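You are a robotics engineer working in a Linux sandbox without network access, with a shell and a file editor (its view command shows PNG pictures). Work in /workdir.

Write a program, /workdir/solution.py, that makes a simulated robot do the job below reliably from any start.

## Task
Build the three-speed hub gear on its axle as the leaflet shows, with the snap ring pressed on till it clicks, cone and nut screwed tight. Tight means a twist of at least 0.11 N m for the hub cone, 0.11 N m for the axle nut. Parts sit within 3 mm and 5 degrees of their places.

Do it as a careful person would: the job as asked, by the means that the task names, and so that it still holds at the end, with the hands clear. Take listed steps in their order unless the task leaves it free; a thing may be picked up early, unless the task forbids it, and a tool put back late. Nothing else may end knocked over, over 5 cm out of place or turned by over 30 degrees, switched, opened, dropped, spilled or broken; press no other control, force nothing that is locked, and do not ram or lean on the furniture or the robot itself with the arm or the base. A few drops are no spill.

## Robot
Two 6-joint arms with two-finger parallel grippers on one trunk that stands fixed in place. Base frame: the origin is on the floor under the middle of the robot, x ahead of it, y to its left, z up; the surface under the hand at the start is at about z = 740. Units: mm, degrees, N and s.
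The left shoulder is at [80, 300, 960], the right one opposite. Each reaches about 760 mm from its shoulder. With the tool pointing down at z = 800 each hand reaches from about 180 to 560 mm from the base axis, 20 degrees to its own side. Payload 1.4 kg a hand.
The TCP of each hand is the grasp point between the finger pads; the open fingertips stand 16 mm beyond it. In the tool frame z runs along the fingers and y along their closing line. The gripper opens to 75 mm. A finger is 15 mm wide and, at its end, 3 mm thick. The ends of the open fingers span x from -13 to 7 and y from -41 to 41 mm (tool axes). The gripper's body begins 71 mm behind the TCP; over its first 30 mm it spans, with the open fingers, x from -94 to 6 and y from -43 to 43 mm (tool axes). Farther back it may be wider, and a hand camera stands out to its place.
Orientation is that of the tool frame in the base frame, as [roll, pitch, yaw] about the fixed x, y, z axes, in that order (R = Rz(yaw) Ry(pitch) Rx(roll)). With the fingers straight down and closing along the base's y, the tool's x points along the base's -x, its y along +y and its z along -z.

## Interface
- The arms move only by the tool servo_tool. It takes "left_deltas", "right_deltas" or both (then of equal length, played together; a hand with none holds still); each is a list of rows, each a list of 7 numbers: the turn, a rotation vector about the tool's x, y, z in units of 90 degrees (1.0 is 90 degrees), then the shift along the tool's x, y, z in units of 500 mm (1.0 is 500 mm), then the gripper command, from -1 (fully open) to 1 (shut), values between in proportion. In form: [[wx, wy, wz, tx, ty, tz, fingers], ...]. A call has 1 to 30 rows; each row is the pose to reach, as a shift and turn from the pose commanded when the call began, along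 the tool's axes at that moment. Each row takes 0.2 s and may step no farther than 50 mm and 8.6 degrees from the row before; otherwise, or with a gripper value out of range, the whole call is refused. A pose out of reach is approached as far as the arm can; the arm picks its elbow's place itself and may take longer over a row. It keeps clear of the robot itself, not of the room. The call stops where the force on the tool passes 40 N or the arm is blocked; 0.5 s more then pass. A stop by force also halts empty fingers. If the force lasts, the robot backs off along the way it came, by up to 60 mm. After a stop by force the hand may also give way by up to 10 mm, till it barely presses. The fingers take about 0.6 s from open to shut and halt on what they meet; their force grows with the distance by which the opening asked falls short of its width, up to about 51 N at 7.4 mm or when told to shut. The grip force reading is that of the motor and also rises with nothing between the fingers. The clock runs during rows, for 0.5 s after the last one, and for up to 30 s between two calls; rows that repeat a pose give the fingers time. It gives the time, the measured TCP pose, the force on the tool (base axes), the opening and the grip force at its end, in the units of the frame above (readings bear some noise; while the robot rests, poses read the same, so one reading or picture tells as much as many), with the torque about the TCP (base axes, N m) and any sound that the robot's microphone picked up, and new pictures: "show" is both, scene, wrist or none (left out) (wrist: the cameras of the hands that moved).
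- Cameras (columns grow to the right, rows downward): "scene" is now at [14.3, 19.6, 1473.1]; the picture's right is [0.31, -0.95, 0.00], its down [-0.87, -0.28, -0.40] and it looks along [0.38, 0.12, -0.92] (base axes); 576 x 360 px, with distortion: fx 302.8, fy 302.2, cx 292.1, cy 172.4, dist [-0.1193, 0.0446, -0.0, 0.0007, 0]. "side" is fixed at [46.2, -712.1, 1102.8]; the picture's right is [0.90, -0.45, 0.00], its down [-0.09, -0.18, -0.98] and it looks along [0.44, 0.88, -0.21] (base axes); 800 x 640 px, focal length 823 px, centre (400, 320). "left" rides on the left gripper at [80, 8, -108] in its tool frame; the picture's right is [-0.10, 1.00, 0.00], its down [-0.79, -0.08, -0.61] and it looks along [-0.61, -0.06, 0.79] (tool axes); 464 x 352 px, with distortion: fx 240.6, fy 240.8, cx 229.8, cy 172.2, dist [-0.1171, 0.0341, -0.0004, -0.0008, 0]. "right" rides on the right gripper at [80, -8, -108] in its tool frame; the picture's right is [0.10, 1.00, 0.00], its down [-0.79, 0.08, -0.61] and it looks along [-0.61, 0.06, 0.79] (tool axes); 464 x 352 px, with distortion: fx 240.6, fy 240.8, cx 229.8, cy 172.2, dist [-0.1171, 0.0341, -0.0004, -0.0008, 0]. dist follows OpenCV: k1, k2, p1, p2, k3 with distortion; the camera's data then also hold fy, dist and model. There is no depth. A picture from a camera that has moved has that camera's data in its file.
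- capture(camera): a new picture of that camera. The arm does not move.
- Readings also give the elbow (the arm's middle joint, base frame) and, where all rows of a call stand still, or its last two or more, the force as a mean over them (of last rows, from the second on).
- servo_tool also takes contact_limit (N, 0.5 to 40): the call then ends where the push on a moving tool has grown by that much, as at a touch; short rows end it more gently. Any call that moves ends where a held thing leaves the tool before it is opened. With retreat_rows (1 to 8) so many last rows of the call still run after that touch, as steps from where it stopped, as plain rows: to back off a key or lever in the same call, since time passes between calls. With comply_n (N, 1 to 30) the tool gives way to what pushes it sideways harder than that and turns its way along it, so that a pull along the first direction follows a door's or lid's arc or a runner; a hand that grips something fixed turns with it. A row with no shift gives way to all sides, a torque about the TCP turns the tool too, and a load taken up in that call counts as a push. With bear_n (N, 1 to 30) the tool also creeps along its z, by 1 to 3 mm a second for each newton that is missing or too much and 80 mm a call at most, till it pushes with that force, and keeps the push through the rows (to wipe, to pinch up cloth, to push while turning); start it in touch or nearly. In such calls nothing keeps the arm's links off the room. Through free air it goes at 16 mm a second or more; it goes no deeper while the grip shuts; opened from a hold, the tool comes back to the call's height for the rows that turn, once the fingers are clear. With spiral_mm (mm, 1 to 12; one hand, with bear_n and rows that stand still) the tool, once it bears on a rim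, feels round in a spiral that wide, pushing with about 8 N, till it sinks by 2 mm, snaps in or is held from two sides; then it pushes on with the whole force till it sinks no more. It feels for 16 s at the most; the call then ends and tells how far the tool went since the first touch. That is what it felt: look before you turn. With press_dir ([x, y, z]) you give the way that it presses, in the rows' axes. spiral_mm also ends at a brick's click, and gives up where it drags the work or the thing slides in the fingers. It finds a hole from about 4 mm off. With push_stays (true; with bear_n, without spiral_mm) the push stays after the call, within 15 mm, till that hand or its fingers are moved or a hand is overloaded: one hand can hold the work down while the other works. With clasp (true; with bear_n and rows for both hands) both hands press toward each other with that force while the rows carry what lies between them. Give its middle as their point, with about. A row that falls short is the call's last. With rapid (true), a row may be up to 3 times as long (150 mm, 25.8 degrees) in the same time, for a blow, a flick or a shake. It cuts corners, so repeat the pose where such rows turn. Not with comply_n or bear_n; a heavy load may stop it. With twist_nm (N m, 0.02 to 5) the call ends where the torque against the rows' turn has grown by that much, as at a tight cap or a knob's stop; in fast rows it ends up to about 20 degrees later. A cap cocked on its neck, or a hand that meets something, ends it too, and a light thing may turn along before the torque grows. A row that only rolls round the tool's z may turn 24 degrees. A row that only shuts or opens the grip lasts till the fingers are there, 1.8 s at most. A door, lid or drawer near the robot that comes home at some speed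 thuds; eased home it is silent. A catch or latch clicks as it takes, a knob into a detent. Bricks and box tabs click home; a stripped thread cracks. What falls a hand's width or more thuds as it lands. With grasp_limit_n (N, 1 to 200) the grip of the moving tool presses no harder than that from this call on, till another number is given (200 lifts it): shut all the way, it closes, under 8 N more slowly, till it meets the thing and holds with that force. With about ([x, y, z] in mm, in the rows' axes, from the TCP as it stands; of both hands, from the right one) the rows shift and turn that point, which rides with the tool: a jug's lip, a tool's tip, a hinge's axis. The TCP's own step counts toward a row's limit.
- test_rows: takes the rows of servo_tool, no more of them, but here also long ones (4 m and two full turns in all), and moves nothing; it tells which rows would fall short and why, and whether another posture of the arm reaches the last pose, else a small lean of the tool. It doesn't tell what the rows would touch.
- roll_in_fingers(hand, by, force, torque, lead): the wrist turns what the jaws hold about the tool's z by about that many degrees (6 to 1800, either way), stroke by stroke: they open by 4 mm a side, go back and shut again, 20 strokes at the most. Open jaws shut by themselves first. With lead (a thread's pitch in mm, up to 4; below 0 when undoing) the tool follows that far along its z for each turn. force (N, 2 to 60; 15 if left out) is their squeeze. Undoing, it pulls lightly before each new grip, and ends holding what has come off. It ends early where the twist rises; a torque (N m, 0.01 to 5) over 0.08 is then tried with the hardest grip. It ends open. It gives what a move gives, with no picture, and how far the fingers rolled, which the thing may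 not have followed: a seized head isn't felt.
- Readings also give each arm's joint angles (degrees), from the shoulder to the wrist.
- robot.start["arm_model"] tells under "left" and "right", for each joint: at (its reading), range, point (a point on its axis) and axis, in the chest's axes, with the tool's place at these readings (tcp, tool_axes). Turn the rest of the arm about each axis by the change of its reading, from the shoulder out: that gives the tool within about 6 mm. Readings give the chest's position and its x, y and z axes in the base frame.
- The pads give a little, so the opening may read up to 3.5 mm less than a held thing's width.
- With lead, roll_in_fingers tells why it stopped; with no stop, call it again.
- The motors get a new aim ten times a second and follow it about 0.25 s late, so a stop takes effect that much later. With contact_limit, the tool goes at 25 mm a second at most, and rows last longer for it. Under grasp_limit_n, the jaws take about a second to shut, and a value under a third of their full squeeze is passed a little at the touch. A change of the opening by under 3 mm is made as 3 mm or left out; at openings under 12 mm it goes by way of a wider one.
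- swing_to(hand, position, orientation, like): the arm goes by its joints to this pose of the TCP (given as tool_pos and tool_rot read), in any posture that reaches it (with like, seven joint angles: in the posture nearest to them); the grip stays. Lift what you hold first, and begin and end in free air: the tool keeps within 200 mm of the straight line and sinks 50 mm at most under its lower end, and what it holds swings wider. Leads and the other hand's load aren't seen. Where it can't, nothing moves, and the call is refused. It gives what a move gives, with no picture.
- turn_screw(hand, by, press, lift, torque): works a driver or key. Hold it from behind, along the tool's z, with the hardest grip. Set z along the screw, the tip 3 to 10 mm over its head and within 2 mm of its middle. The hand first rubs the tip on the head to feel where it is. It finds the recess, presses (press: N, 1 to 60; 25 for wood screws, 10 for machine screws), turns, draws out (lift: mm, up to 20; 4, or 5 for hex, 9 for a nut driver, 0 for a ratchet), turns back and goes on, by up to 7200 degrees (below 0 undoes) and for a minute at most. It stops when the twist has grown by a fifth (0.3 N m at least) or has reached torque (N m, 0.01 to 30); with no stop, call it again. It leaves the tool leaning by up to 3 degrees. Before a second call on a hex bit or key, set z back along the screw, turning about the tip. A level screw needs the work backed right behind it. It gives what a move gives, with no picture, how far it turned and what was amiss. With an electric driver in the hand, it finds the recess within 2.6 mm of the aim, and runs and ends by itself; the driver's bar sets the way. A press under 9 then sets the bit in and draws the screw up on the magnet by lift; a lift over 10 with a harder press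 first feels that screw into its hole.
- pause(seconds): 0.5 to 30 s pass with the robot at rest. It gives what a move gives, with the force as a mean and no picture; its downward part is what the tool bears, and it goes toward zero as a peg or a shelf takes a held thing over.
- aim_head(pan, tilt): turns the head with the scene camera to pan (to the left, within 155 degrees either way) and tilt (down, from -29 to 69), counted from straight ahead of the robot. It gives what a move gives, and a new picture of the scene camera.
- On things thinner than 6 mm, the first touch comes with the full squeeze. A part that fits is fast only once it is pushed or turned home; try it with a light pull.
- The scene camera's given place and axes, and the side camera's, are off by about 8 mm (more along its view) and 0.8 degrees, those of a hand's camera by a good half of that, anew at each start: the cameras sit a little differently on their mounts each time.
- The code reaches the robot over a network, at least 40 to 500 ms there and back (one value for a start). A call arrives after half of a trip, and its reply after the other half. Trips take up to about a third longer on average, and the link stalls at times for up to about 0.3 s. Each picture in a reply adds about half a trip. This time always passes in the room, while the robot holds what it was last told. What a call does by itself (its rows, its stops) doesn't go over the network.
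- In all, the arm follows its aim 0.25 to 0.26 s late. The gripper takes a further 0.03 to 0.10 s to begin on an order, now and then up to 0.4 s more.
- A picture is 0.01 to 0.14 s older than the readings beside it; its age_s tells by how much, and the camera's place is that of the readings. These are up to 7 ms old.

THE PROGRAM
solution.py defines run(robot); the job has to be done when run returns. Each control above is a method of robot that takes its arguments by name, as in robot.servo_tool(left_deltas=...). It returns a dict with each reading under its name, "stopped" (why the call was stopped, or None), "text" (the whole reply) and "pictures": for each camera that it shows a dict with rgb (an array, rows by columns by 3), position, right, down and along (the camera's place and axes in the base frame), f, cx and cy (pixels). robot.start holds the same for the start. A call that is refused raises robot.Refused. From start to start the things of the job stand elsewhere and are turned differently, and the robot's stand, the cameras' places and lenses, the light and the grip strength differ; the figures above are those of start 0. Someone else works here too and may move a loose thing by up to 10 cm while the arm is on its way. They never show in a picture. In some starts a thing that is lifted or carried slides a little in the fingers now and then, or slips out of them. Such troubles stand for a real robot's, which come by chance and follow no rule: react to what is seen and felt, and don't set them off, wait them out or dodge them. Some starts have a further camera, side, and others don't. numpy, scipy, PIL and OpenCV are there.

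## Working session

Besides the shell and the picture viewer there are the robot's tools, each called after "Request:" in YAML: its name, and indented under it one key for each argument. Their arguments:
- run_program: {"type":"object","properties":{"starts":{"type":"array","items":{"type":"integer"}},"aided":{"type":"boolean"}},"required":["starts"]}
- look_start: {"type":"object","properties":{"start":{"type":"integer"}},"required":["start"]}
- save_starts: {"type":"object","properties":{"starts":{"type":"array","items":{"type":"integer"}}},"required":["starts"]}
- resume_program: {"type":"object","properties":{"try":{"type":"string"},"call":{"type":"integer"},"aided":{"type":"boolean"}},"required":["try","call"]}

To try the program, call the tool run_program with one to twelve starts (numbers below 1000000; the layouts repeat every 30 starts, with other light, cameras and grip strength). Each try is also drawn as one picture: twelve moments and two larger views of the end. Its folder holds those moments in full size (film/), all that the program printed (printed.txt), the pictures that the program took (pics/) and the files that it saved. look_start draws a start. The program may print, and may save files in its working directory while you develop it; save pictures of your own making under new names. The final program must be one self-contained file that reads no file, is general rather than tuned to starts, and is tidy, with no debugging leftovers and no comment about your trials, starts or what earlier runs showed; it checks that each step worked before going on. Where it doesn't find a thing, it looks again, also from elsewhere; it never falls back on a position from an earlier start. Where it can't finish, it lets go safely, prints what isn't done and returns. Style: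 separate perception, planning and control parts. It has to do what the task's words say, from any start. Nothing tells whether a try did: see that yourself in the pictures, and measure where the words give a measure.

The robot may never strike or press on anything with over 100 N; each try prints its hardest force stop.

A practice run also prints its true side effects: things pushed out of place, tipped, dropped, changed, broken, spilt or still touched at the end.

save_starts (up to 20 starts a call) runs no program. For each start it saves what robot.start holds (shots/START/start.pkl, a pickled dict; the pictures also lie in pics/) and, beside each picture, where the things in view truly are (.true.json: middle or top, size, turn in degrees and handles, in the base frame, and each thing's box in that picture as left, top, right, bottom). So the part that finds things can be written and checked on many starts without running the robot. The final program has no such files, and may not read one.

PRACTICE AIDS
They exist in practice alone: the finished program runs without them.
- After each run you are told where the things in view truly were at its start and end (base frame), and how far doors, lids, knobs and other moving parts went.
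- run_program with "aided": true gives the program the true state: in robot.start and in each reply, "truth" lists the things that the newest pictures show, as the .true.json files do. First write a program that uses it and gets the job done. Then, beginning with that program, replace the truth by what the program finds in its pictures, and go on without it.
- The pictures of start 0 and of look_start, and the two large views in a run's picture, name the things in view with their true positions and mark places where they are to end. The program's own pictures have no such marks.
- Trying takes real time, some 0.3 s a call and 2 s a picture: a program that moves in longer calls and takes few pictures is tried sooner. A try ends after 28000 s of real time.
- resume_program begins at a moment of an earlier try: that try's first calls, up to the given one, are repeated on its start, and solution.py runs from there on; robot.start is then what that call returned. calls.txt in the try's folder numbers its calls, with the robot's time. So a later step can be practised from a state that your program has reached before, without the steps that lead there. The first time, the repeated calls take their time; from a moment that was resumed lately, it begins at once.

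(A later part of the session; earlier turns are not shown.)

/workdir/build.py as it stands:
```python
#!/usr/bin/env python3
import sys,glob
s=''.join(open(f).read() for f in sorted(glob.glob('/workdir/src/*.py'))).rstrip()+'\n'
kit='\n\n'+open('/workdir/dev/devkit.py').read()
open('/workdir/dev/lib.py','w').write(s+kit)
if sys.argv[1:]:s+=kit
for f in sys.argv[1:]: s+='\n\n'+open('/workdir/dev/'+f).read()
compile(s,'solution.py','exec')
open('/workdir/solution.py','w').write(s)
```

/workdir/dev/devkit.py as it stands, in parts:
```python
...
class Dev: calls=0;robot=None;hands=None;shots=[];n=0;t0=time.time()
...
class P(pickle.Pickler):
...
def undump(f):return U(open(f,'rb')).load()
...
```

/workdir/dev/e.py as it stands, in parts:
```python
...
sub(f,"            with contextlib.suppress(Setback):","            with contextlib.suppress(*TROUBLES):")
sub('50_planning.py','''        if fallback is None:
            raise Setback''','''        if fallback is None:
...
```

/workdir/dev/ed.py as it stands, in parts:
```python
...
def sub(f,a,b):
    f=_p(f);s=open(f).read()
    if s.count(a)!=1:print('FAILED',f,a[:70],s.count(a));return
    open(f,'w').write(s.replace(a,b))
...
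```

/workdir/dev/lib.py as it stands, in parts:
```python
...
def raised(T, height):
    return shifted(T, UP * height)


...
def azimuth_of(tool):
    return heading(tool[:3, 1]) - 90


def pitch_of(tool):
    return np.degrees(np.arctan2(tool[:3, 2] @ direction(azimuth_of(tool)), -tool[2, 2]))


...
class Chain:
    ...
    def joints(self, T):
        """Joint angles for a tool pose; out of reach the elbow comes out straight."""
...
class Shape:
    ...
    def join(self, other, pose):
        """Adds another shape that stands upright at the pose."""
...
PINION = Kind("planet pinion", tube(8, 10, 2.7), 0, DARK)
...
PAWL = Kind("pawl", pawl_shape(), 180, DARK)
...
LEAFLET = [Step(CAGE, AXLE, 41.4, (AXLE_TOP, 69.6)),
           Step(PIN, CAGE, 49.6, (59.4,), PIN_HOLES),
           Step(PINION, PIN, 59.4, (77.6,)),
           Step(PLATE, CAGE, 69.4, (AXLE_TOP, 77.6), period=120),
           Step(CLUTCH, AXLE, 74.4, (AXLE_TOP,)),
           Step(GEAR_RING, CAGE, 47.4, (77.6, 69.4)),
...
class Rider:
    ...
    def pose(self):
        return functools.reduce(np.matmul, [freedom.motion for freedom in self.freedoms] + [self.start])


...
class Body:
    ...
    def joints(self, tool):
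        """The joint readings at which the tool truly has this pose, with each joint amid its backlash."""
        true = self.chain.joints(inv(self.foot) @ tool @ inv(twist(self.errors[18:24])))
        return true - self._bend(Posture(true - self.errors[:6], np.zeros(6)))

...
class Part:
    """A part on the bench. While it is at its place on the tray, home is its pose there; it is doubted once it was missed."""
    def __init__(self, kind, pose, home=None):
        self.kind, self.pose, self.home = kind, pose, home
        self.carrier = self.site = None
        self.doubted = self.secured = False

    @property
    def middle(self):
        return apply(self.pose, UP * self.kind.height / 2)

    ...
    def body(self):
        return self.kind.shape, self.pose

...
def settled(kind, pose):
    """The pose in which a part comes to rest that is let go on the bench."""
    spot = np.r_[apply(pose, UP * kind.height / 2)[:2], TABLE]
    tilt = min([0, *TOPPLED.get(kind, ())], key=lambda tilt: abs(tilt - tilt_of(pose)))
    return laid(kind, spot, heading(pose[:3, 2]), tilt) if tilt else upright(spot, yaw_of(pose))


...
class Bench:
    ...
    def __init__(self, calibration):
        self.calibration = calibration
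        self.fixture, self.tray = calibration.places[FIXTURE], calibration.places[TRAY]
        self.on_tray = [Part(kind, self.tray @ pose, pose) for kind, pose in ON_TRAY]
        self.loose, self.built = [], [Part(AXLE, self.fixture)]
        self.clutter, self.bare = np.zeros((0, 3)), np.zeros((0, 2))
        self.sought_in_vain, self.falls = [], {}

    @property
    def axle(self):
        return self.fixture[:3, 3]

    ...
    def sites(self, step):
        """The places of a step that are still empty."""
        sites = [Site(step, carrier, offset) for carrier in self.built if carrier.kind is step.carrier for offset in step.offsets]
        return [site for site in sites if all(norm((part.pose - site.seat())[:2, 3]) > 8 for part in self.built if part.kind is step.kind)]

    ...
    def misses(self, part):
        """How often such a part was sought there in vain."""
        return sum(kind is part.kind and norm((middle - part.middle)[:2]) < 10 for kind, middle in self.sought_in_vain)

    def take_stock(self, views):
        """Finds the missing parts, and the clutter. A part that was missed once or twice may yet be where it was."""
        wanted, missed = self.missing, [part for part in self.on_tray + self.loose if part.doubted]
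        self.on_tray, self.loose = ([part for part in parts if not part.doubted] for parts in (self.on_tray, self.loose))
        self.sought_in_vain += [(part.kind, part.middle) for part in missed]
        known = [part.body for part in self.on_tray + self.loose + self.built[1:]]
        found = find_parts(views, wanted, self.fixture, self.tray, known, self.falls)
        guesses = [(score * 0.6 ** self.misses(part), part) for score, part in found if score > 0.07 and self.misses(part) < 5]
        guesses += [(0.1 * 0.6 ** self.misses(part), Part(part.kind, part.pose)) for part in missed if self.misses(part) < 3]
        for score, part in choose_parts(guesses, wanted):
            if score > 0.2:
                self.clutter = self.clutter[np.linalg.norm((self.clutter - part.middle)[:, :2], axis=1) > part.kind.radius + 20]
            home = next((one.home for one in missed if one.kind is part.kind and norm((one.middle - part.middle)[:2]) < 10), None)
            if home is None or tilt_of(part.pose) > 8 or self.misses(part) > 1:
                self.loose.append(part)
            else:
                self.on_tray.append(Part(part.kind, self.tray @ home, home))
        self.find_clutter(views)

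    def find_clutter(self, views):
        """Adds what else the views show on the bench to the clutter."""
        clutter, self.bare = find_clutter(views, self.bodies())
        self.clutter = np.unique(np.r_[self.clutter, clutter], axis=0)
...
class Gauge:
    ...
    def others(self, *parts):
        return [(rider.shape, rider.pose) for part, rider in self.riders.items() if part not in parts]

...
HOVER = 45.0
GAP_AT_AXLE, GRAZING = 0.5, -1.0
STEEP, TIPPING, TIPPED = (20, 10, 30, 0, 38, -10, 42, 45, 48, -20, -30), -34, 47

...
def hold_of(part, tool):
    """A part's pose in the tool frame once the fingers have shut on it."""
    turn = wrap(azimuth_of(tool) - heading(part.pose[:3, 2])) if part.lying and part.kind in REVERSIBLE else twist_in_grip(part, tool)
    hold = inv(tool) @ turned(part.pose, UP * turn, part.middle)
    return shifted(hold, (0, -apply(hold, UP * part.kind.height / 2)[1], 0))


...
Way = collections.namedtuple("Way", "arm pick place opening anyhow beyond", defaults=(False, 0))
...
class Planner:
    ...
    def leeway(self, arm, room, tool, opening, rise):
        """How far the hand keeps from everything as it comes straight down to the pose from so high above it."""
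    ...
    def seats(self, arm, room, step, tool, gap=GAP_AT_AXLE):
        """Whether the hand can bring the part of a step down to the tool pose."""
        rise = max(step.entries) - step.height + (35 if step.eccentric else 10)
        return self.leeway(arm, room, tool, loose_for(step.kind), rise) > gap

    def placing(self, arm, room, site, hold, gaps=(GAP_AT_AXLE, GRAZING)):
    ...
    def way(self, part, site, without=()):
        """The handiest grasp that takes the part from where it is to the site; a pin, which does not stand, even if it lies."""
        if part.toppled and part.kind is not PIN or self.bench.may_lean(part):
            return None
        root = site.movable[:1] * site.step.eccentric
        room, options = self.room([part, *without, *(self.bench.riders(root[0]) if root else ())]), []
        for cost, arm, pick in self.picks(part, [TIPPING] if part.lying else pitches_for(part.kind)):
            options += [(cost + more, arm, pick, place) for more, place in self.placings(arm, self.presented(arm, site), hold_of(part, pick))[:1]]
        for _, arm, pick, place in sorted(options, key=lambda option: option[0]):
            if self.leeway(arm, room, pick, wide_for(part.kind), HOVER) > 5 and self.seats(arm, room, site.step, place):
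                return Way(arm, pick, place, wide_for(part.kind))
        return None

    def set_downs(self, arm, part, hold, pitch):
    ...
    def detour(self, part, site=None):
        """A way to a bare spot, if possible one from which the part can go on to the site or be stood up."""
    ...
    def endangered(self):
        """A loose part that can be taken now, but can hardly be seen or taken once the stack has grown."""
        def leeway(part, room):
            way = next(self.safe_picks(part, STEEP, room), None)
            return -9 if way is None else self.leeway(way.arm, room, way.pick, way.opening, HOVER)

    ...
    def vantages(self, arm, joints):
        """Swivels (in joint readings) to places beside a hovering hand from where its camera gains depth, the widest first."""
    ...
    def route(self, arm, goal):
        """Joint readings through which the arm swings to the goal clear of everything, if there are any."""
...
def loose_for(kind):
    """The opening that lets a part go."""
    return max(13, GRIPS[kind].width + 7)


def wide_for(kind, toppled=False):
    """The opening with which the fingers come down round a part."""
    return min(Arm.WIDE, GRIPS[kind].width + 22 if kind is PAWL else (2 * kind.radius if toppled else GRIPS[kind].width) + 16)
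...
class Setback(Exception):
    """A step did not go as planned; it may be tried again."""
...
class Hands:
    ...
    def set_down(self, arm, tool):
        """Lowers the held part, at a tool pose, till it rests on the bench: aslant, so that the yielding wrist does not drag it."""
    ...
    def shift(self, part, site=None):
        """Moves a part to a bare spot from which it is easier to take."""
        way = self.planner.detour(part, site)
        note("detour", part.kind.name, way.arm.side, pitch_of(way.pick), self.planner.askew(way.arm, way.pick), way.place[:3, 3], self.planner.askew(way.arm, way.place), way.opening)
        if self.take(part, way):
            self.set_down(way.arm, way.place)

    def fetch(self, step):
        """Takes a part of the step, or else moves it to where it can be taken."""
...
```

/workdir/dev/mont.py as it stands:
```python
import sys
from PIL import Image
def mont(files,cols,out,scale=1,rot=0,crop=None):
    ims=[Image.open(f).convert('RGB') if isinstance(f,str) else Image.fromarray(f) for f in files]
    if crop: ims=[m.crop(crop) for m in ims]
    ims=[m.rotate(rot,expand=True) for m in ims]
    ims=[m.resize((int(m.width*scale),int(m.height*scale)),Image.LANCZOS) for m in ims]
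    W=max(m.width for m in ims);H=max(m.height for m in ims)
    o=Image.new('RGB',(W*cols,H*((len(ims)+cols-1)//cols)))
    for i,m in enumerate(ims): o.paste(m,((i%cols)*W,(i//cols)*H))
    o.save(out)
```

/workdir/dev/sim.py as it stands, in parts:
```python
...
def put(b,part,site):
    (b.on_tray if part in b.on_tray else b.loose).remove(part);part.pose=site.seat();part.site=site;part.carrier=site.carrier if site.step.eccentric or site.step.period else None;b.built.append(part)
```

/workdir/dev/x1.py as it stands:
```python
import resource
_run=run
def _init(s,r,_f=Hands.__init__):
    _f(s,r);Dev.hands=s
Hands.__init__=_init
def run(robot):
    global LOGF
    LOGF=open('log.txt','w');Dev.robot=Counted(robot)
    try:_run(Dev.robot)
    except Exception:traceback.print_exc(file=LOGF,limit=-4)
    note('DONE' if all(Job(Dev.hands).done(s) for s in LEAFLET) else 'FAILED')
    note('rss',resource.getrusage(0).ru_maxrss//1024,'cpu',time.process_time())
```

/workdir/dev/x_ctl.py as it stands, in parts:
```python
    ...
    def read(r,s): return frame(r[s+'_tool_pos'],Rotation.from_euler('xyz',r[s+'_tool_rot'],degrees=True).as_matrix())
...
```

```bash
cd /workdir; cat src/49_gauging.py
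```

```text
# ---------------------------------------------------------------------------
# Perception: gauging parts at the axle with both hands' cameras
# ---------------------------------------------------------------------------

def in_fingers(hold, kind):
    """Covariance of a held part's pose: it may slide and swing between the pads, but hardly across them."""
    narrow = kind.radius < 8
    return spread((0.7, 0.2 if narrow else 0.6, 0.7), (0.5, 2, 0.5) if narrow else 2, hold, apply(inv(hold), FINGERTIP[0]))


def joined(bodies, origin, spacing=1.5):
    """One shape, in the frame origin, of upright bodies."""
    return functools.reduce(lambda shape, body: shape.join(body[0], inv(origin) @ body[1]), bodies, Shape(spacing))


def likeliest(shape, poses, views, others, penalties=0.0):
    """The one of the poses at which the shape's edges best suit the views."""
    full = 0.4 * len(shape.edges(np.array([200, 0, 0]))[0])
    merit = [sum(merits(view, shape, pose, np.zeros((1, 2)), others, full)[0] for view in views) for pose in poses]
    return poses[np.argmax(np.subtract(merit, penalties))]


class Gauge:
    """What a view by the working hand and one by the watching hand show of the stack on the axle."""

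    def __init__(self, bench, views, focus, free=()):
        """The free parts of the stack are measured anew; the hands' errors are taken about the focus."""
        self.bench, self.views, self.hand, self.free, self.load = bench, views, views[0].own, free, None
        self.errors = {hand.body: Freedom(frame(focus), spread(2, 0.35)) for hand in (views[0].own, views[0].other)}
        self.fingers = Rider(*views[1].blockers[1], self.errors[self.hand.body], screens=False)
        axle, *stack = bench.built
        self.groups = collections.defaultdict(list)
        for part in stack:
            rest = next((one for one in stack if not {one, *one.carriers} & set(free)), None)
            self.groups[next((one for one in (part, *part.carriers) if one in free), rest)].append(part)
        play = Freedom(axle.pose, spread((0.4, 0.4, 0.01), 0.01))
        self.riders = {axle: Rider(joined([axle.body], axle.pose), axle.pose)}
        for part, members in self.groups.items():
            freedoms = self.riders[part.carrier].freedoms if part.carrier in free else (play,)
            if part in free:
                freedoms += (Freedom(part.pose, spread(0.25, (1.2, 1.2, 1)) if part.carrier in free else spread(0.5, (0.7, 0.7, 4))),)
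            self.riders[part] = Rider(joined([one.body for one in members], part.pose, 1.0 if part in free else 1.5), part.pose, *freedoms)

    @property
    def tool(self):
        return self.errors[self.hand.body].motion @ self.hand.body.tool(self.hand.posture)

    def others(self, *parts):
        return [(rider.shape, rider.pose) for part, rider in self.riders.items() if part not in parts]

    def register(self, load=None, hold=None):
        """Finds the hands' errors from the stack and the working fingers alone."""
        cover = [] if load is None else [Rider(Shape().solid(np.concatenate(load.kind.shape.hulls)), self.tool @ hold)]
        stack = joined([part.body for part in self.bench.built], self.bench.fixture, 2)
        for view in self.views:
            shift = match(view.update(), stack, self.bench.fixture, 7, [(one.shape, one.pose) for one in cover], 1, 0.001)[0]
            error = self.errors[view.own.body]
            error.x[:3] = -view.pose[:3, :2] @ shift * norm(self.bench.axle + 80 * UP - view.pose[:3, 3]) / view.focal[0]
        cover = [Rider(one.shape, self.tool @ hold) for one in cover]
        adjust(self.views, self.errors, [*self.riders.values(), self.fingers, *cover], (3, 3, 2, 2))

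    def find_held(self, kind, hold, known):
        """Seeks a part that may have slid or swung between the pads, which is less likely once its hold is known."""
        (own, watcher), at, others = self.views, self.tool @ hold, self.others()
        pinch, closing = apply(self.tool, FINGERTIP.mean(0)), self.tool[:3, 1]
        sight_line = unit(apply(at, UP * kind.height / 2) - own.pose[:3, 3])
        across, slides = np.cross(sight_line, closing), np.arange(-10, 11) * 0.6
        poses, penalties = [], []
        wide = kind.radius > 20
        for swing in np.outer((-1, 1), (3, 6, 10, 14, 18, 23, 28, 34, 41, 50) if wide else (7, 15, 25, 38, 55, 75)).ravel().tolist() + [0]:
            pose = turned(at, closing * swing, pinch)
            shifts = own.project(pinch + np.outer(slides, across)) - own.project(pinch)
            slide = slides[np.argmax(merits(own, kind.shape, pose, shifts, others) - (slides / 16) ** 2)]
            for depth in slides[::1 if abs(swing) < 8 else 2 if abs(swing) < 20 else 3]:
                poses.append(shifted(pose, slide * across + depth * sight_line))
                moved = slide ** 2 + depth ** 2
                penalties.append(moved / 16 ** 2 + known * min(0.15, moved / 30) + (0.04 if wide else 0.11) * min(30, abs(swing)) ** 0.3)
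        gains = (watcher.novelty - 0.5) * ~silhouette(watcher, watcher.blockers[1:])
        gains *= (norm(pinch - watcher.pose[:3, 3]) / watcher.focal[0]) ** 2 / (kind.radius * kind.height + 30)
        covers = [gains[silhouette(watcher, [(kind.shape, pose)])].sum() for pose in poses]
        finalists = [likeliest(kind.shape, poses[first:], self.views, others, np.subtract(penalties, covers)[first:]) for first in (-len(slides), 0)]
        if finalists[0] is not finalists[1]:
            scores = [fit(kind.shape, pose, spread(0.7, 2), self.views, others, (2, 2)).score for pose in finalists]
            return inv(self.tool) @ finalists[int(scores[1] > scores[0] - 0.1)]
        return inv(self.tool) @ finalists[0]

    def add_held(self, part, hold):
        error = self.errors[self.hand.body]
        start = inv(error.motion) @ self.tool @ hold
        self.groups[part] = [part]
        self.riders[part] = Rider(part.kind.shape, start, error, Freedom(start, in_fingers(hold, part.kind)))

    def find_turn(self, carrier, span):
        """Finds how far a free part has spun on the axle, by what it carries or else by its marks."""
        pose, riders = self.riders[carrier].pose, self.bench.riders(carrier)
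        others = self.others(carrier, *riders)
        if len(riders) * carrier.kind.period >= 180:
            turns = np.arange(-span, span + 1, 2.5)
            found = likeliest(joined([part.body for part in riders], carrier.pose, 1.0), [pose @ upright((0, 0, 0), turn) for turn in turns],
                              self.views, [*others, (carrier.kind.shape, pose)], 0.001 * np.abs(turns))
        else:
            found = by_marks(carrier.kind, pose, self.views, others, span)
        freedom = self.riders[carrier].freedoms[-1]
        for rider in self.riders.values():
            if freedom in rider.freedoms:
                rider.start = turned(rider.start, UP * wrap(yaw_of(found) - yaw_of(pose)), freedom.pose[:3, 3])

    def measure(self, load, hold, known):
        """Fits everything to the views; where they agree, the parts take their measured poses."""
        self.load = load
        self.register(load, hold)
        if load is not None:
            self.add_held(load, self.find_held(load.kind, hold, known))
        if self.free and self.free[0].kind.marks:
            self.find_turn(self.free[0], 10 if known else 50)
        adjust(self.views, self.errors, [*self.riders.values(), self.fingers], (3, 2, 2))
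        newest = load or self.free[-1]
        good = all(rider.score > (0.35 if part is newest else 0.22) or rider.samples < 15 for part, rider in self.riders.items())
        if good:
            self.accept()
        return good

    def accept(self):
        for part, members in self.groups.items():
            pose = self.riders[part].pose
            if part.kind.marks and part in (*self.free, self.load) and not self.bench.riders(part):
                pose = by_marks(part.kind, pose, self.views, self.others(part), 8)
            motion = pose @ inv(part.pose)
            for one in members:
                one.pose = motion @ one.pose


class Approach:
    """Follows a part at rest through the views of a hand that closes in on it; the hand may be off by some millimetres."""

    def __init__(self, bench, part, view):
        self.bench, self.part, self.level = bench, part, part.pose[2, 3]
        self.views, self.trays, self.credit = [], [], 0.0
        self.may_lean, self.fallen = bench.may_lean(part), part.kind in bench.falls
        self.add(view)

    def add(self, view):
        """Takes in a view. Over the tray, the earlier views are moved so that they see the tray where this one does."""
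        for earlier in self.views:
            earlier.slack = 0.8
        view.attention = np.float32(view.clear)
        if self.part.home is not None:
            shape, guess = self.bench.tray_shape(1.5), (self.trays or [self.bench.tray])[-1]
            tray = max((sight(view, shape, guess, doubt) for doubt in (3, 8)[:1 if self.trays else 2]), key=lambda found: found.score).pose
            for earlier in self.views:
                earlier.pose, earlier.slack = tray @ inv(guess) @ earlier.pose, 0.8
            self.trays.append(tray)
        view.slack = 0.05
        self.views.append(view)

    def backdrops(self):
        bench = self.bench
        known = [one.body for one in bench.on_tray + bench.loose + bench.built[1:] if one is not self.part]
        return [Backdrop(view, bench.fixture, bench.tray, known) for view in self.views]

    def guesses(self):
        """Poses to start from, how far off they may be, and the bodies that may hide the part."""
        part, kind, others = self.part, self.part.kind, self.bench.bodies([self.part])[self.may_lean:]
        if self.trays:
            rest = [(one.kind.shape, self.trays[-1] @ one.home) for one in self.bench.on_tray if one is not part]
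            return [self.trays[-1] @ part.home], (1, 1, 0.7), [(TRAY, self.trays[-1]), *rest]
        if len(self.views) > 2:
            return [part.pose], (2, 2, 1.5), others
        turns = np.arange(0, 180, 12) if part.lying else telling_turns(kind, 12)
        if self.may_lean:
            poses = [pose for turn in turns for pose in leanings(upright(part.pose[:3, 3], yaw_of(part.pose) + turn))]
            levels = [*self.bench.levels_under(part), self.level]
            return [start for level in np.arange(min(levels), max(levels) + 4, 4)
                    for start in self.seek([raised(pose, level - self.level) for pose in poses], 12, others)], (10, 10, 5), others
        return self.seek([turned(part.pose, UP * turn, part.middle) for turn in turns], 10, others), (10, 10, 1.5), others

    def seek(self, poses, doubt, others):
        """The likeliest of some poses, and the same end for end where that tells."""
        kind = self.part.kind
        places, merit = zip(*seek_resting(kind, poses, self.backdrops, doubt, others))
        pose = np.average(places, 0, np.maximum(merit, 0.01) ** 4)
        return [pose] + [turned(pose, UP * 180, apply(pose, UP * kind.height / 2))] * (Part(kind, pose).lying and kind not in REVERSIBLE)

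    def nearby(self, others):
        """Poses to start from for a part that may have toppled or been nudged."""
        kind, bench = self.part.kind, self.bench
        spots = [self.part.middle + (x, y, 0) for x, y in itertools.product(range(-20, 21, 10), repeat=2)]
        spots = [(*spot[:2], support(spot, bench.fixture, bench.tray)) for spot in spots if bench.vacant(spot, self.part)]
        groups = zip(*(rests(kind, spot, self.fallen) for spot in spots))
        return [start for group in groups for start in self.seek(sum(group, []), 7, others)]

    def keyed(self, pose, others):
        """The pose turned as the part's marks or lugs show."""
        kind = self.part.kind
        if kind is SPROCKET and not self.trays:
            lugs = yaw_of(by_marks(kind, pose, self.views[:2], others, marks=LUGS))
            return min((pose @ upright((0, 0, 0), teeth * kind.period) for teeth in range(13)), key=lambda one: abs(wrap(yaw_of(one) - lugs, 120)))
        return by_marks(kind, pose, self.views[:2], others) if kind.marks else pose

    def best_fit(self, starts, doubt, others, level=None):
        """The best of the fits from some poses, which are held to the level if that is given."""
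        tilt, fits = 8 if self.may_lean else 0.4, []
        for start in starts:
            expected = start if level is None else raised(start, level - start[2, 3])
            fits.append(fit(self.part.kind.shape, expected, spread(doubt, (tilt, tilt, 8), start), self.views, others, start=start))
        return max(fits, key=lambda found: found.score)

    def locate(self, view):
        """Fits the part to the views so far; tells whether its edges, with some credit for its colour, show it there."""
        self.add(view)
        (starts, doubt, others), on_level = self.guesses(), not (self.trays or self.may_lean)
        found = self.best_fit(starts, doubt, others, self.level if on_level else None)
        unsure = self.fallen and self.part.kind not in UNSTEADY
        if (found.score < 0.6 or unsure) and on_level and len(self.views) == 2 and (starts := self.nearby(others)):
            other = self.best_fit(starts, (4, 4, 0.5), others)
            note("nearby", found.score, other.score, other.samples, tilt_of(other.pose))
            if other.score > max(0.5, found.score + (0.02 if unsure else 0.1)):
                found, self.level = other, other.pose[2, 3]
        if len(self.views) == 2 and not self.trays:
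            self.credit = 0.15 * np.clip(np.mean([one.covers(self.part.kind, found.pose, np.zeros((1, 2))) for one in self.backdrops]), 0, 1)
        note("locate", self.part, self.views, found.score, found.pose, round(self.credit, 2))
        if found.score + self.credit < 0.4:
            return False
        self.part.pose = self.keyed(found.pose, others)
        return True
```

```bash
cd /workdir/dev; cat > e1.py <<'E'
from ed import *
sub('50_planning','STEEP, TIPPING, TIPPED = (20, 10, 30, 0, 38, -10, 42, 45, 48, -20, -30), -34, 47','STEEP, TIPPING, TIPPED = (20, 10, 30, 0, 38, -10, 42, 45, 48, -20, -30, -36), -34, 47')
sub('50_planning','''        """Whether the hand can bring the part of a step down to the tool pose."""''','''        """Whether the hand can bring the part of a step down to the tool pose; letting go of a pawl, it may brush the spring."""''')
sub('50_planning','loose_for(step.kind), rise) > gap\n','loose_for(step.kind), rise) > gap - (step.kind is PAWL)\n')
sub('50_planning','''        for _, arm, pick, place in sorted(options, key=lambda option: option[0]):
            if self.leeway(arm, room, pick, wide_for(part.kind), HOVER) > 5 and self.seats(arm, room, site.step, place):
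                return Way(arm, pick, place, wide_for(part.kind))
        return None
''','''        grazing = None
        for _, arm, pick, place in sorted(options, key=lambda option: option[0]):
            if self.leeway(arm, room, pick, wide_for(part.kind), HOVER) > 5 and self.seats(arm, room, site.step, place, GRAZING):
                way = Way(arm, pick, place, wide_for(part.kind))
                if self.seats(arm, room, site.step, place):
                    return way
                grazing = grazing or way
        return grazing
''')
sub('48_survey','''        self.doubted = self.secured = False
''','''        self.doubted = self.secured = False
        self.moves = 0
''')
sub('70_handling','''        way = self.planner.detour(part, site)
''','''        if part.moves > 5:
            raise Setback(f"there is no way to bring the {part.kind.name} to its place")
        way = self.planner.detour(part, site)
''')
sub('70_handling','''            self.set_down(way.arm, way.place)

    def fetch''','''            part.moves += 1
            self.set_down(way.arm, way.place)

    def fetch''')
sub('48_survey','''        self.sought_in_vain, self.falls = [], {}
''','''        self.sought_in_vain, self.falls, self.others = [], {}, None
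''')
sub('48_survey','''    def take_stock(self, views):''','''    def among_others(self, part):
        """Whether other things stood on a part's spot while all parts were known to be elsewhere."""
        return self.others is not None and self.others.query(part.middle[:2])[0] < part.kind.radius + 6

    def take_stock(self, views):''')
sub('48_survey','''        guesses = [(score * 0.6 ** self.misses(part), part) for score, part in found if score > 0.07 and self.misses(part) < 5]
''','''        found = [(score * (0.4 if self.among_others(part) else 1), part) for score, part in found]
        guesses = [(score * 0.6 ** self.misses(part), part) for score, part in found if score > 0.07 and self.misses(part) < 5]
''')
sub('48_survey','''        self.find_clutter(views)

    def find_clutter''','''        self.find_clutter(views)
        if self.others is None and not self.missing:
            self.others = cKDTree(self.clutter[:, :2])

    def find_clutter''')
E
./py e1.py; echo 'Bench.others=None;Part.moves=0' >> devkit.py; cat ed.py; cd ..; ./build.py x1.py; cd dev; cat > t35.py <<'E'
from dv import *
import time
_,h=undump('../runs/068_start207/cp_built6.pkl');Dev.hands=h;P=h.planner;b=h.bench
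part=min([p for p in b.loose if p.kind is PINION],key=lambda p:p.middle[0])
site=b.sites(LEAFLET[2])[0]
t=time.time();w=P.detour(part,site);print(w.arm.side,pitch_of(w.pick),azimuth_of(w.pick),w.place[:3,3],w.opening,time.time()-t)
hover=w.arm.body.joints(raised(w.pick,HOVER));print(np.array(P.vantages(w.arm,hover))[:,0],[P.route(w.arm,hover+a) is not None for a in P.vantages(w.arm,hover)])
T=cKDTree(b.clutter[:,:2]);print([T.query(p)[0].round() for p in [(282.4,-368.6),(399.9,532.5),(389.5,-403.9),(411.3,-338.8),(395.5,-389.8)]])
for d in ('068_start200:12','068_start195:11','068_start188:12','068_start205:12','068_start206:11'):
    d,n=d.split(':')
    _,h=undump(f'../runs/{d}/cp_built{n}.pkl');Dev.hands=h;P=h.planner;b=h.bench
    site=b.sites(LEAFLET[7])[0]
    for part in [p for p in b.loose if p.kind is PAWL]:
        t=time.time();w=P.way(part,site)
        if w:print(d,'way',w.arm.side,pitch_of(w.pick).round());continue
        w=P.detour(part,site);m=Part(PAWL,settled(PAWL,w.place@hold_of(part,w.pick)))
        print(d,'detour',w.arm.side,pitch_of(w.pick).round(),w.place[:3,3],bool(P.way(m,site,[part])),round(time.time()-t,1))
E
./py t35.py
```

```text
import os
def _p(f):return '/workdir/'+(f if '/' in f else 'src/'+f)
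def sub(f,a,b):
    f=_p(f);s=open(f).read()
    if s.count(a)!=1:print('FAILED',f,a[:70],s.count(a));return
    open(f,'w').write(s.replace(a,b))
def span(f,a,b,new):
    f=_p(f);s=open(f).read()
    if s.count(a)!=1 or (b and b not in s[s.index(a)+1:]):print('FAILED',f,a[:70],s.count(a));return
    i=s.index(a);j=s.index(b,i+1) if b else len(s);open(f,'w').write(s[:i]+new+s[j:])
def add(f,t):open(_p(f),'a').write(t)Traceback (most recent call last):
  File "/workdir/dev/e1.py", line 2, in <module>
    sub('50_planning','STEEP, TIPPING, TIPPED = (20, 10, 30, 0, 38, -10, 42, 45, 48, -20, -30), -34, 47','STEEP, TIPPING, TIPPED = (20, 10, 30, 0, 38, -10, 42, 45, 48, -20, -30, -36), -34, 47')
    ~~~^^^^^^^^^^^^^^^^^^^^^^^^^^^^^^^^^^^^^^^^^^^^^^^^^^^^^^^^^^^^^^^^^^^^^^^^^^^^^^^^^^^^^^^^^^^^^^^^^^^^^^^^^^^^^^^^^^^^^^^^^^^^^^^^^^^^^^^^^^^^^^^^^^^^^^^^^^^^^^^^^^^^^^^^^^^^^^^^^^^^^^^^^^
  File "/workdir/dev/ed.py", line 4, in sub
    f=_p(f);s=open(f).read()
              ~~~~^^^
FileNotFoundError: [Errno 2] No such file or directory: '/workdir/src/50_planning'
Traceback (most recent call last):
  File "/workdir/dev/t35.py", line 6, in <module>
    t=time.time();w=P.detour(part,site);print(w.arm.side,pitch_of(w.pick),azimuth_of(w.pick),w.place[:3,3],w.opening,time.time()-t)
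                    ~~~~~~~~^^^^^^^^^^^
  File "/workdir/dev/lib.py", line 2060, in detour
    raise Setback(f"there is no way to take the {part.kind.name}")
lib.Setback: there is no way to take the planet pinion
```

```bash
cd /workdir/dev; sed -i "s|^def _p(f):.*|def _p(f):return '/workdir/'+(f if '/' in f else 'src/'+f)+('' if f.endswith(('.py','.md')) else '.py')|" ed.py; ./py e1.py; cd ..; ./build.py x1.py; cd dev; ./py t35.py
```

```text
left -36.00000000000001 12.0 [370.61 169.9  758.33] 30.8 2.011962413787842
[24.2   9.68 -5.38 -2.15  0.  ] [True, True, True, True, True]Traceback (most recent call last):
  File "/workdir/dev/t35.py", line 8, in <module>
    T=cKDTree(b.clutter[:,:2]);print([T.query(p)[0].round() for p in [(282.4,-368.6),(399.9,532.5),(389.5,-403.9),(411.3,-338.8),(395.5,-389.8)]])
                                      ^^^^^^^^^^^^^^^^^^^
AttributeError: 'float' object has no attribute 'round'
```

```bash
cd /workdir/dev; sed -i 's/T.query(p)\[0\].round()/round(T.query(p)[0])/' t35.py; ./py t35.py; cat t21.py; cat sim.py | head -70
```

```text
left -36.00000000000001 12.0 [370.61 169.9  758.33] 30.8 1.8898963928222656
[24.2   9.68 -5.38 -2.15  0.  ] [True, True, True, True, True]
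[2, 1, 2, 55, 2]
068_start200 way left 44.0
068_start195 detour right 30.0 [392.8   76.38 764.26] True 0.5
068_start195 way right 44.0
068_start188 detour right -30.0 [ 425.52 -223.53  764.32] True 1.0
068_start205 way right 44.0
068_start206 detour right 20.0 [449.99  -5.52 764.67] True 0.4
068_start206 detour right -34.0 [443.38 126.41 756.72] True 0.3
from sim import *
def move(b,part,w):
    part.pose=settled(part.kind,w.place@hold_of(part,w.pick))
    if part in b.on_tray:b.on_tray.remove(part);b.loose.append(part)
for n in map(int,sys.argv[1:]):
    h=world(n);b=h.bench;pl=h.planner;o=[];t=time.time();nm=lambda p:p.kind.name.split()[-1]
    near=[f'{nm(p)}:{norm((p.middle-b.axle)[:2]):.0f}' for p in b.loose if norm((p.middle-b.axle)[:2])<70]
    for k in range(4):
        part=pl.endangered()
        if not part:break
        o.append("e:"+nm(part));move(b,part,pl.detour(part))
    for step in LEAFLET[:11]:
        tries=0
        while b.sites(step):
            site=b.sites(step)[0];parts=[p for p in b.on_tray+b.loose if p.kind is step.kind]
            if not parts:parts=[Part(step.kind,np.eye(4))];b.loose+=parts;put(b,parts[0],site);continue
            part,way=next(((p,w) for p in parts if not p.lying for w in[pl.way(p,site)] if w),(parts[0],None))
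            if way is None:
                try:
                    tries+=1
                    if tries>4:raise Setback()
                    w=pl.detour(part,site);o.append(f'd:{nm(part)}');move(b,part,w);continue
                except Setback:o.append(f'FAIL:{nm(part)}{(part.middle)[:2].round()}')
            put(b,part,site)
    print(n,b.axle[:2].round(),near,o,round(time.time()-t),flush=True)
from dv import *
FX=pickle.load(open('fixtures.pkl','rb'));KIND={k.name:k for k in PARTS_LIST}
def world(n):
    st=pickle.load(open(f'../shots/{n}/start.pkl','rb'));rob=type('R',(),dict(start=st))
    h=Hands(rob);Dev.hands=h;T=truth(n);x,y,yaw=FX[n]
    pins=sorted([np.array(t['centre']) for t in T if t['name']=='pinion pin'],key=lambda p:norm(p-[t['centre'] for t in T if t['name']=='cage plate'][0]))
    pl=[t for t in T if t['name']=='cage plate'][0];tr=upright((*pl['centre'][:2],TABLE),pl['yaw']+50)@frame((5,-80.2,0))
    cal=type('C',(),dict(places={FIXTURE:upright((x-1.5,y-1.5,TABLE),yaw),TRAY:tr}));b=h.bench=Bench(cal);h.planner=Planner(b,h.arms)
    for t in T:
        k=KIND.get(t['name'])
        if k and k not in(PIN,PLATE,SPROCKET):
            c=t['centre'];b.loose.append(Part(k,laid(k,(*c[:2],TABLE),t['yaw']) if t['tilt']>45 else upright((*c[:2],t['foot_top_z'][0]),t['yaw'])))
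    G=Grid.CELLS[::7,::7].reshape(-1,2);b.bare=G[(G[:,0]>270)&(G[:,0]<690)&(G[:,1]>-280)&(G[:,1]<340)]
    return h
def put(b,part,site):
    (b.on_tray if part in b.on_tray else b.loose).remove(part);part.pose=site.seat();part.site=site;part.carrier=site.carrier if site.step.eccentric or site.step.period else None;b.built.append(part)
```

```bash
cd /workdir; python - <<'E'
import glob,re,os
L={}
for d in sorted(glob.glob('runs/0[56]*_start*')):
    b,n=re.findall(r'(\d+)_start(\d+)',d)[0]
    if not os.path.exists(d+'/log.txt') or int(b)<57:continue
    t=open(d+'/log.txt').read()
    r='D' if 'DONE' in t else 'F' if 'FAILED' in t else '?'
    L.setdefault(int(n)%30,[]).append(f"{b}_{n}{r}{'s' if os.path.exists(d+'/cp_survey.pkl') else ''}")
for k in range(30):print(k,L.get(k))
E
```

```text
0 ['058_30Fs', '059_60Fs', '061_90Ds', '063_0?', '064_120Fs', '068_180Ds']
1 None
2 ['060_32Fs']
3 ['064_123Ds']
4 None
5 None
6 None
7 ['058_37Fs', '059_67Fs', '061_97Ds', '064_127Ds', '065_127?s']
8 ['058_38Fs', '059_68Fs', '061_98Fs', '064_128Fs', '068_188Fs']
9 ['057_39Ds', '061_69Fs', '064_129Ds']
10 ['068_190Ds']
11 ['057_41?s', '058_71Fs', '059_101Fs', '061_131Ds']
12 ['066_12Ds', '067_12?s']
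13 ['057_43?s', '058_73Fs', '059_103Fs']
14 ['057_44?s', '067_44?s']
15 ['066_15?', '068_195Fs']
16 ['057_46?s', '058_76Fs']
17 ['066_17Ds', '067_17?s']
18 ['066_18Ds', '067_18?s']
19 ['057_49?s', '067_49?s']
20 ['068_200Fs']
21 ['057_51Ds']
22 ['068_202Ds']
23 ['057_53Ds', '067_53?s']
24 ['066_24Fs', '067_24?s']
25 ['058_55Fs', '059_85Fs', '061_115Ds', '068_205Fs']
26 ['059_56Fs', '060_86Fs', '061_116Fs', '062_116?', '064_146Fs', '066_176Fs', '067_176?s', '068_206Ds']
27 ['064_147Fs', '065_147?s', '068_207Fs', '069_207?']
28 ['058_58Fs', '059_88Fs', '061_118Fs', '064_148Fs', '066_178Fs', '067_178?s', '068_208Ds']
29 ['066_29Ds', '067_29?s']
```

```bash
cd /workdir/dev; cat > t36.py <<'E'
from dv import *
from sim import put
def move(b,part,w):
    part.pose=settled(part.kind,w.place@hold_of(part,w.pick));part.home=None
    if part in b.on_tray:b.on_tray.remove(part);b.loose.append(part)
for n in sys.argv[1:]:
    try:_,h=undump(f'../runs/{n.replace("_","_start")}/cp_survey.pkl')
    except Exception as e:print(n,'ERR',e);continue
    Dev.hands=h;b=h.bench;pl=h.planner;o=[];t=time.time();nm=lambda p:p.kind.name.split()[-1]
    for k in range(4):
        part=pl.endangered()
        if not part:break
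        o.append("e:"+nm(part));move(b,part,pl.detour(part))
    for step in LEAFLET:
        tries=0
        while b.sites(step):
            site=b.sites(step)[0];parts=sorted([p for p in b.on_tray+b.loose if p.kind is step.kind],key=lambda p:p.toppled)
            if not parts:parts=[Part(step.kind,np.eye(4))];b.loose+=parts;put(b,parts[0],site);o.append('missing:'+nm(parts[0]));continue
            part,way=next(((p,w) for p in parts for w in[pl.way(p,site)] if w),(parts[0],None))
            if way is None:
                try:
                    tries+=1
                    if tries>5:raise Setback()
                    w=pl.detour(part,site);o.append(f'd:{nm(part)}({pitch_of(w.pick):.0f})');move(b,part,w);continue
                except Setback:o.append(f'FAIL:{nm(part)}{(part.middle)[:2].round()}')
            put(b,part,site)
    print(n,int(n[4:])%30,b.axle[:2].round(),' '.join(o),round(time.time()-t),flush=True)
E
(./py t36.py 068_180 060_32 064_123 064_127 068_188 064_129 068_190 061_131 066_12 059_103 067_44 068_195 058_76 > /tmp/a.txt 2>&1 &  ./py t36.py 066_17 066_18 067_49 068_200 057_51 068_202 067_53 067_24 068_205 068_206 068_207 068_208 066_29 > /tmp/b.txt 2>&1; wait); cut -c1-220 /tmp/a.txt /tmp/b.txt
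```

```text
068_180 0 [459.  75.] d:pawl(30) d:pawl(-34) 28
060_32 2 [418. -66.] d:pawl(-10) 14
064_123 3 [416. -87.] d:pawl(45) 14
064_127 7 [507. 143.] d:spring(30) d:spring(-34) d:pawl(30) 18
068_188 8 [ 461. -337.] d:pinion(48) d:pawl(-36) d:pawl(-30) 12
064_129 9 [506.  41.] d:pawl(48) d:nut(45) 12
068_190 10 [459.  74.] d:spring(42) d:pawl(-10) 21
061_131 11 [468.  76.] e:ring 19
066_12 12 [399. 125.] d:pinion(0) d:pawl(38) d:nut(0) 26
059_103 13 [405. -22.]  16
067_44 14 [457. 143.]  12
068_195 15 [510.  76.] d:pawl(30) d:nut(45) 13
058_76 ERR Ran out of input
066_17 17 [452.  91.]  12
066_18 18 [407.  66.]  12
067_49 19 [453. -65.] e:pinion 19
068_200 20 [459. 132.]  11
057_51 21 [461. 195.] e:pinion e:clutch 17
068_202 22 [405.  89.] d:pawl(-20) d:cone(38) 22
067_53 23 [519. -15.]  10
067_24 24 [453.  77.] d:nut(20) 14
068_205 25 [459.  85.]  11
068_206 26 [ 451. -117.] e:cone e:pawl d:pawl(20) d:pawl(-34) 23
068_207 27 [396.  68.] d:pinion(-36) d:nut(0) 23
068_208 28 [408.  24.] e:spring d:pawl(-36) 24
066_29 29 [518. -76.]  13
```

```bash
cd /workdir; ./build.py x1.py; grep -c "among_others" solution.py; ls runs | tail -3
```

```text
2
068_start207
068_start208
069_start207
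```

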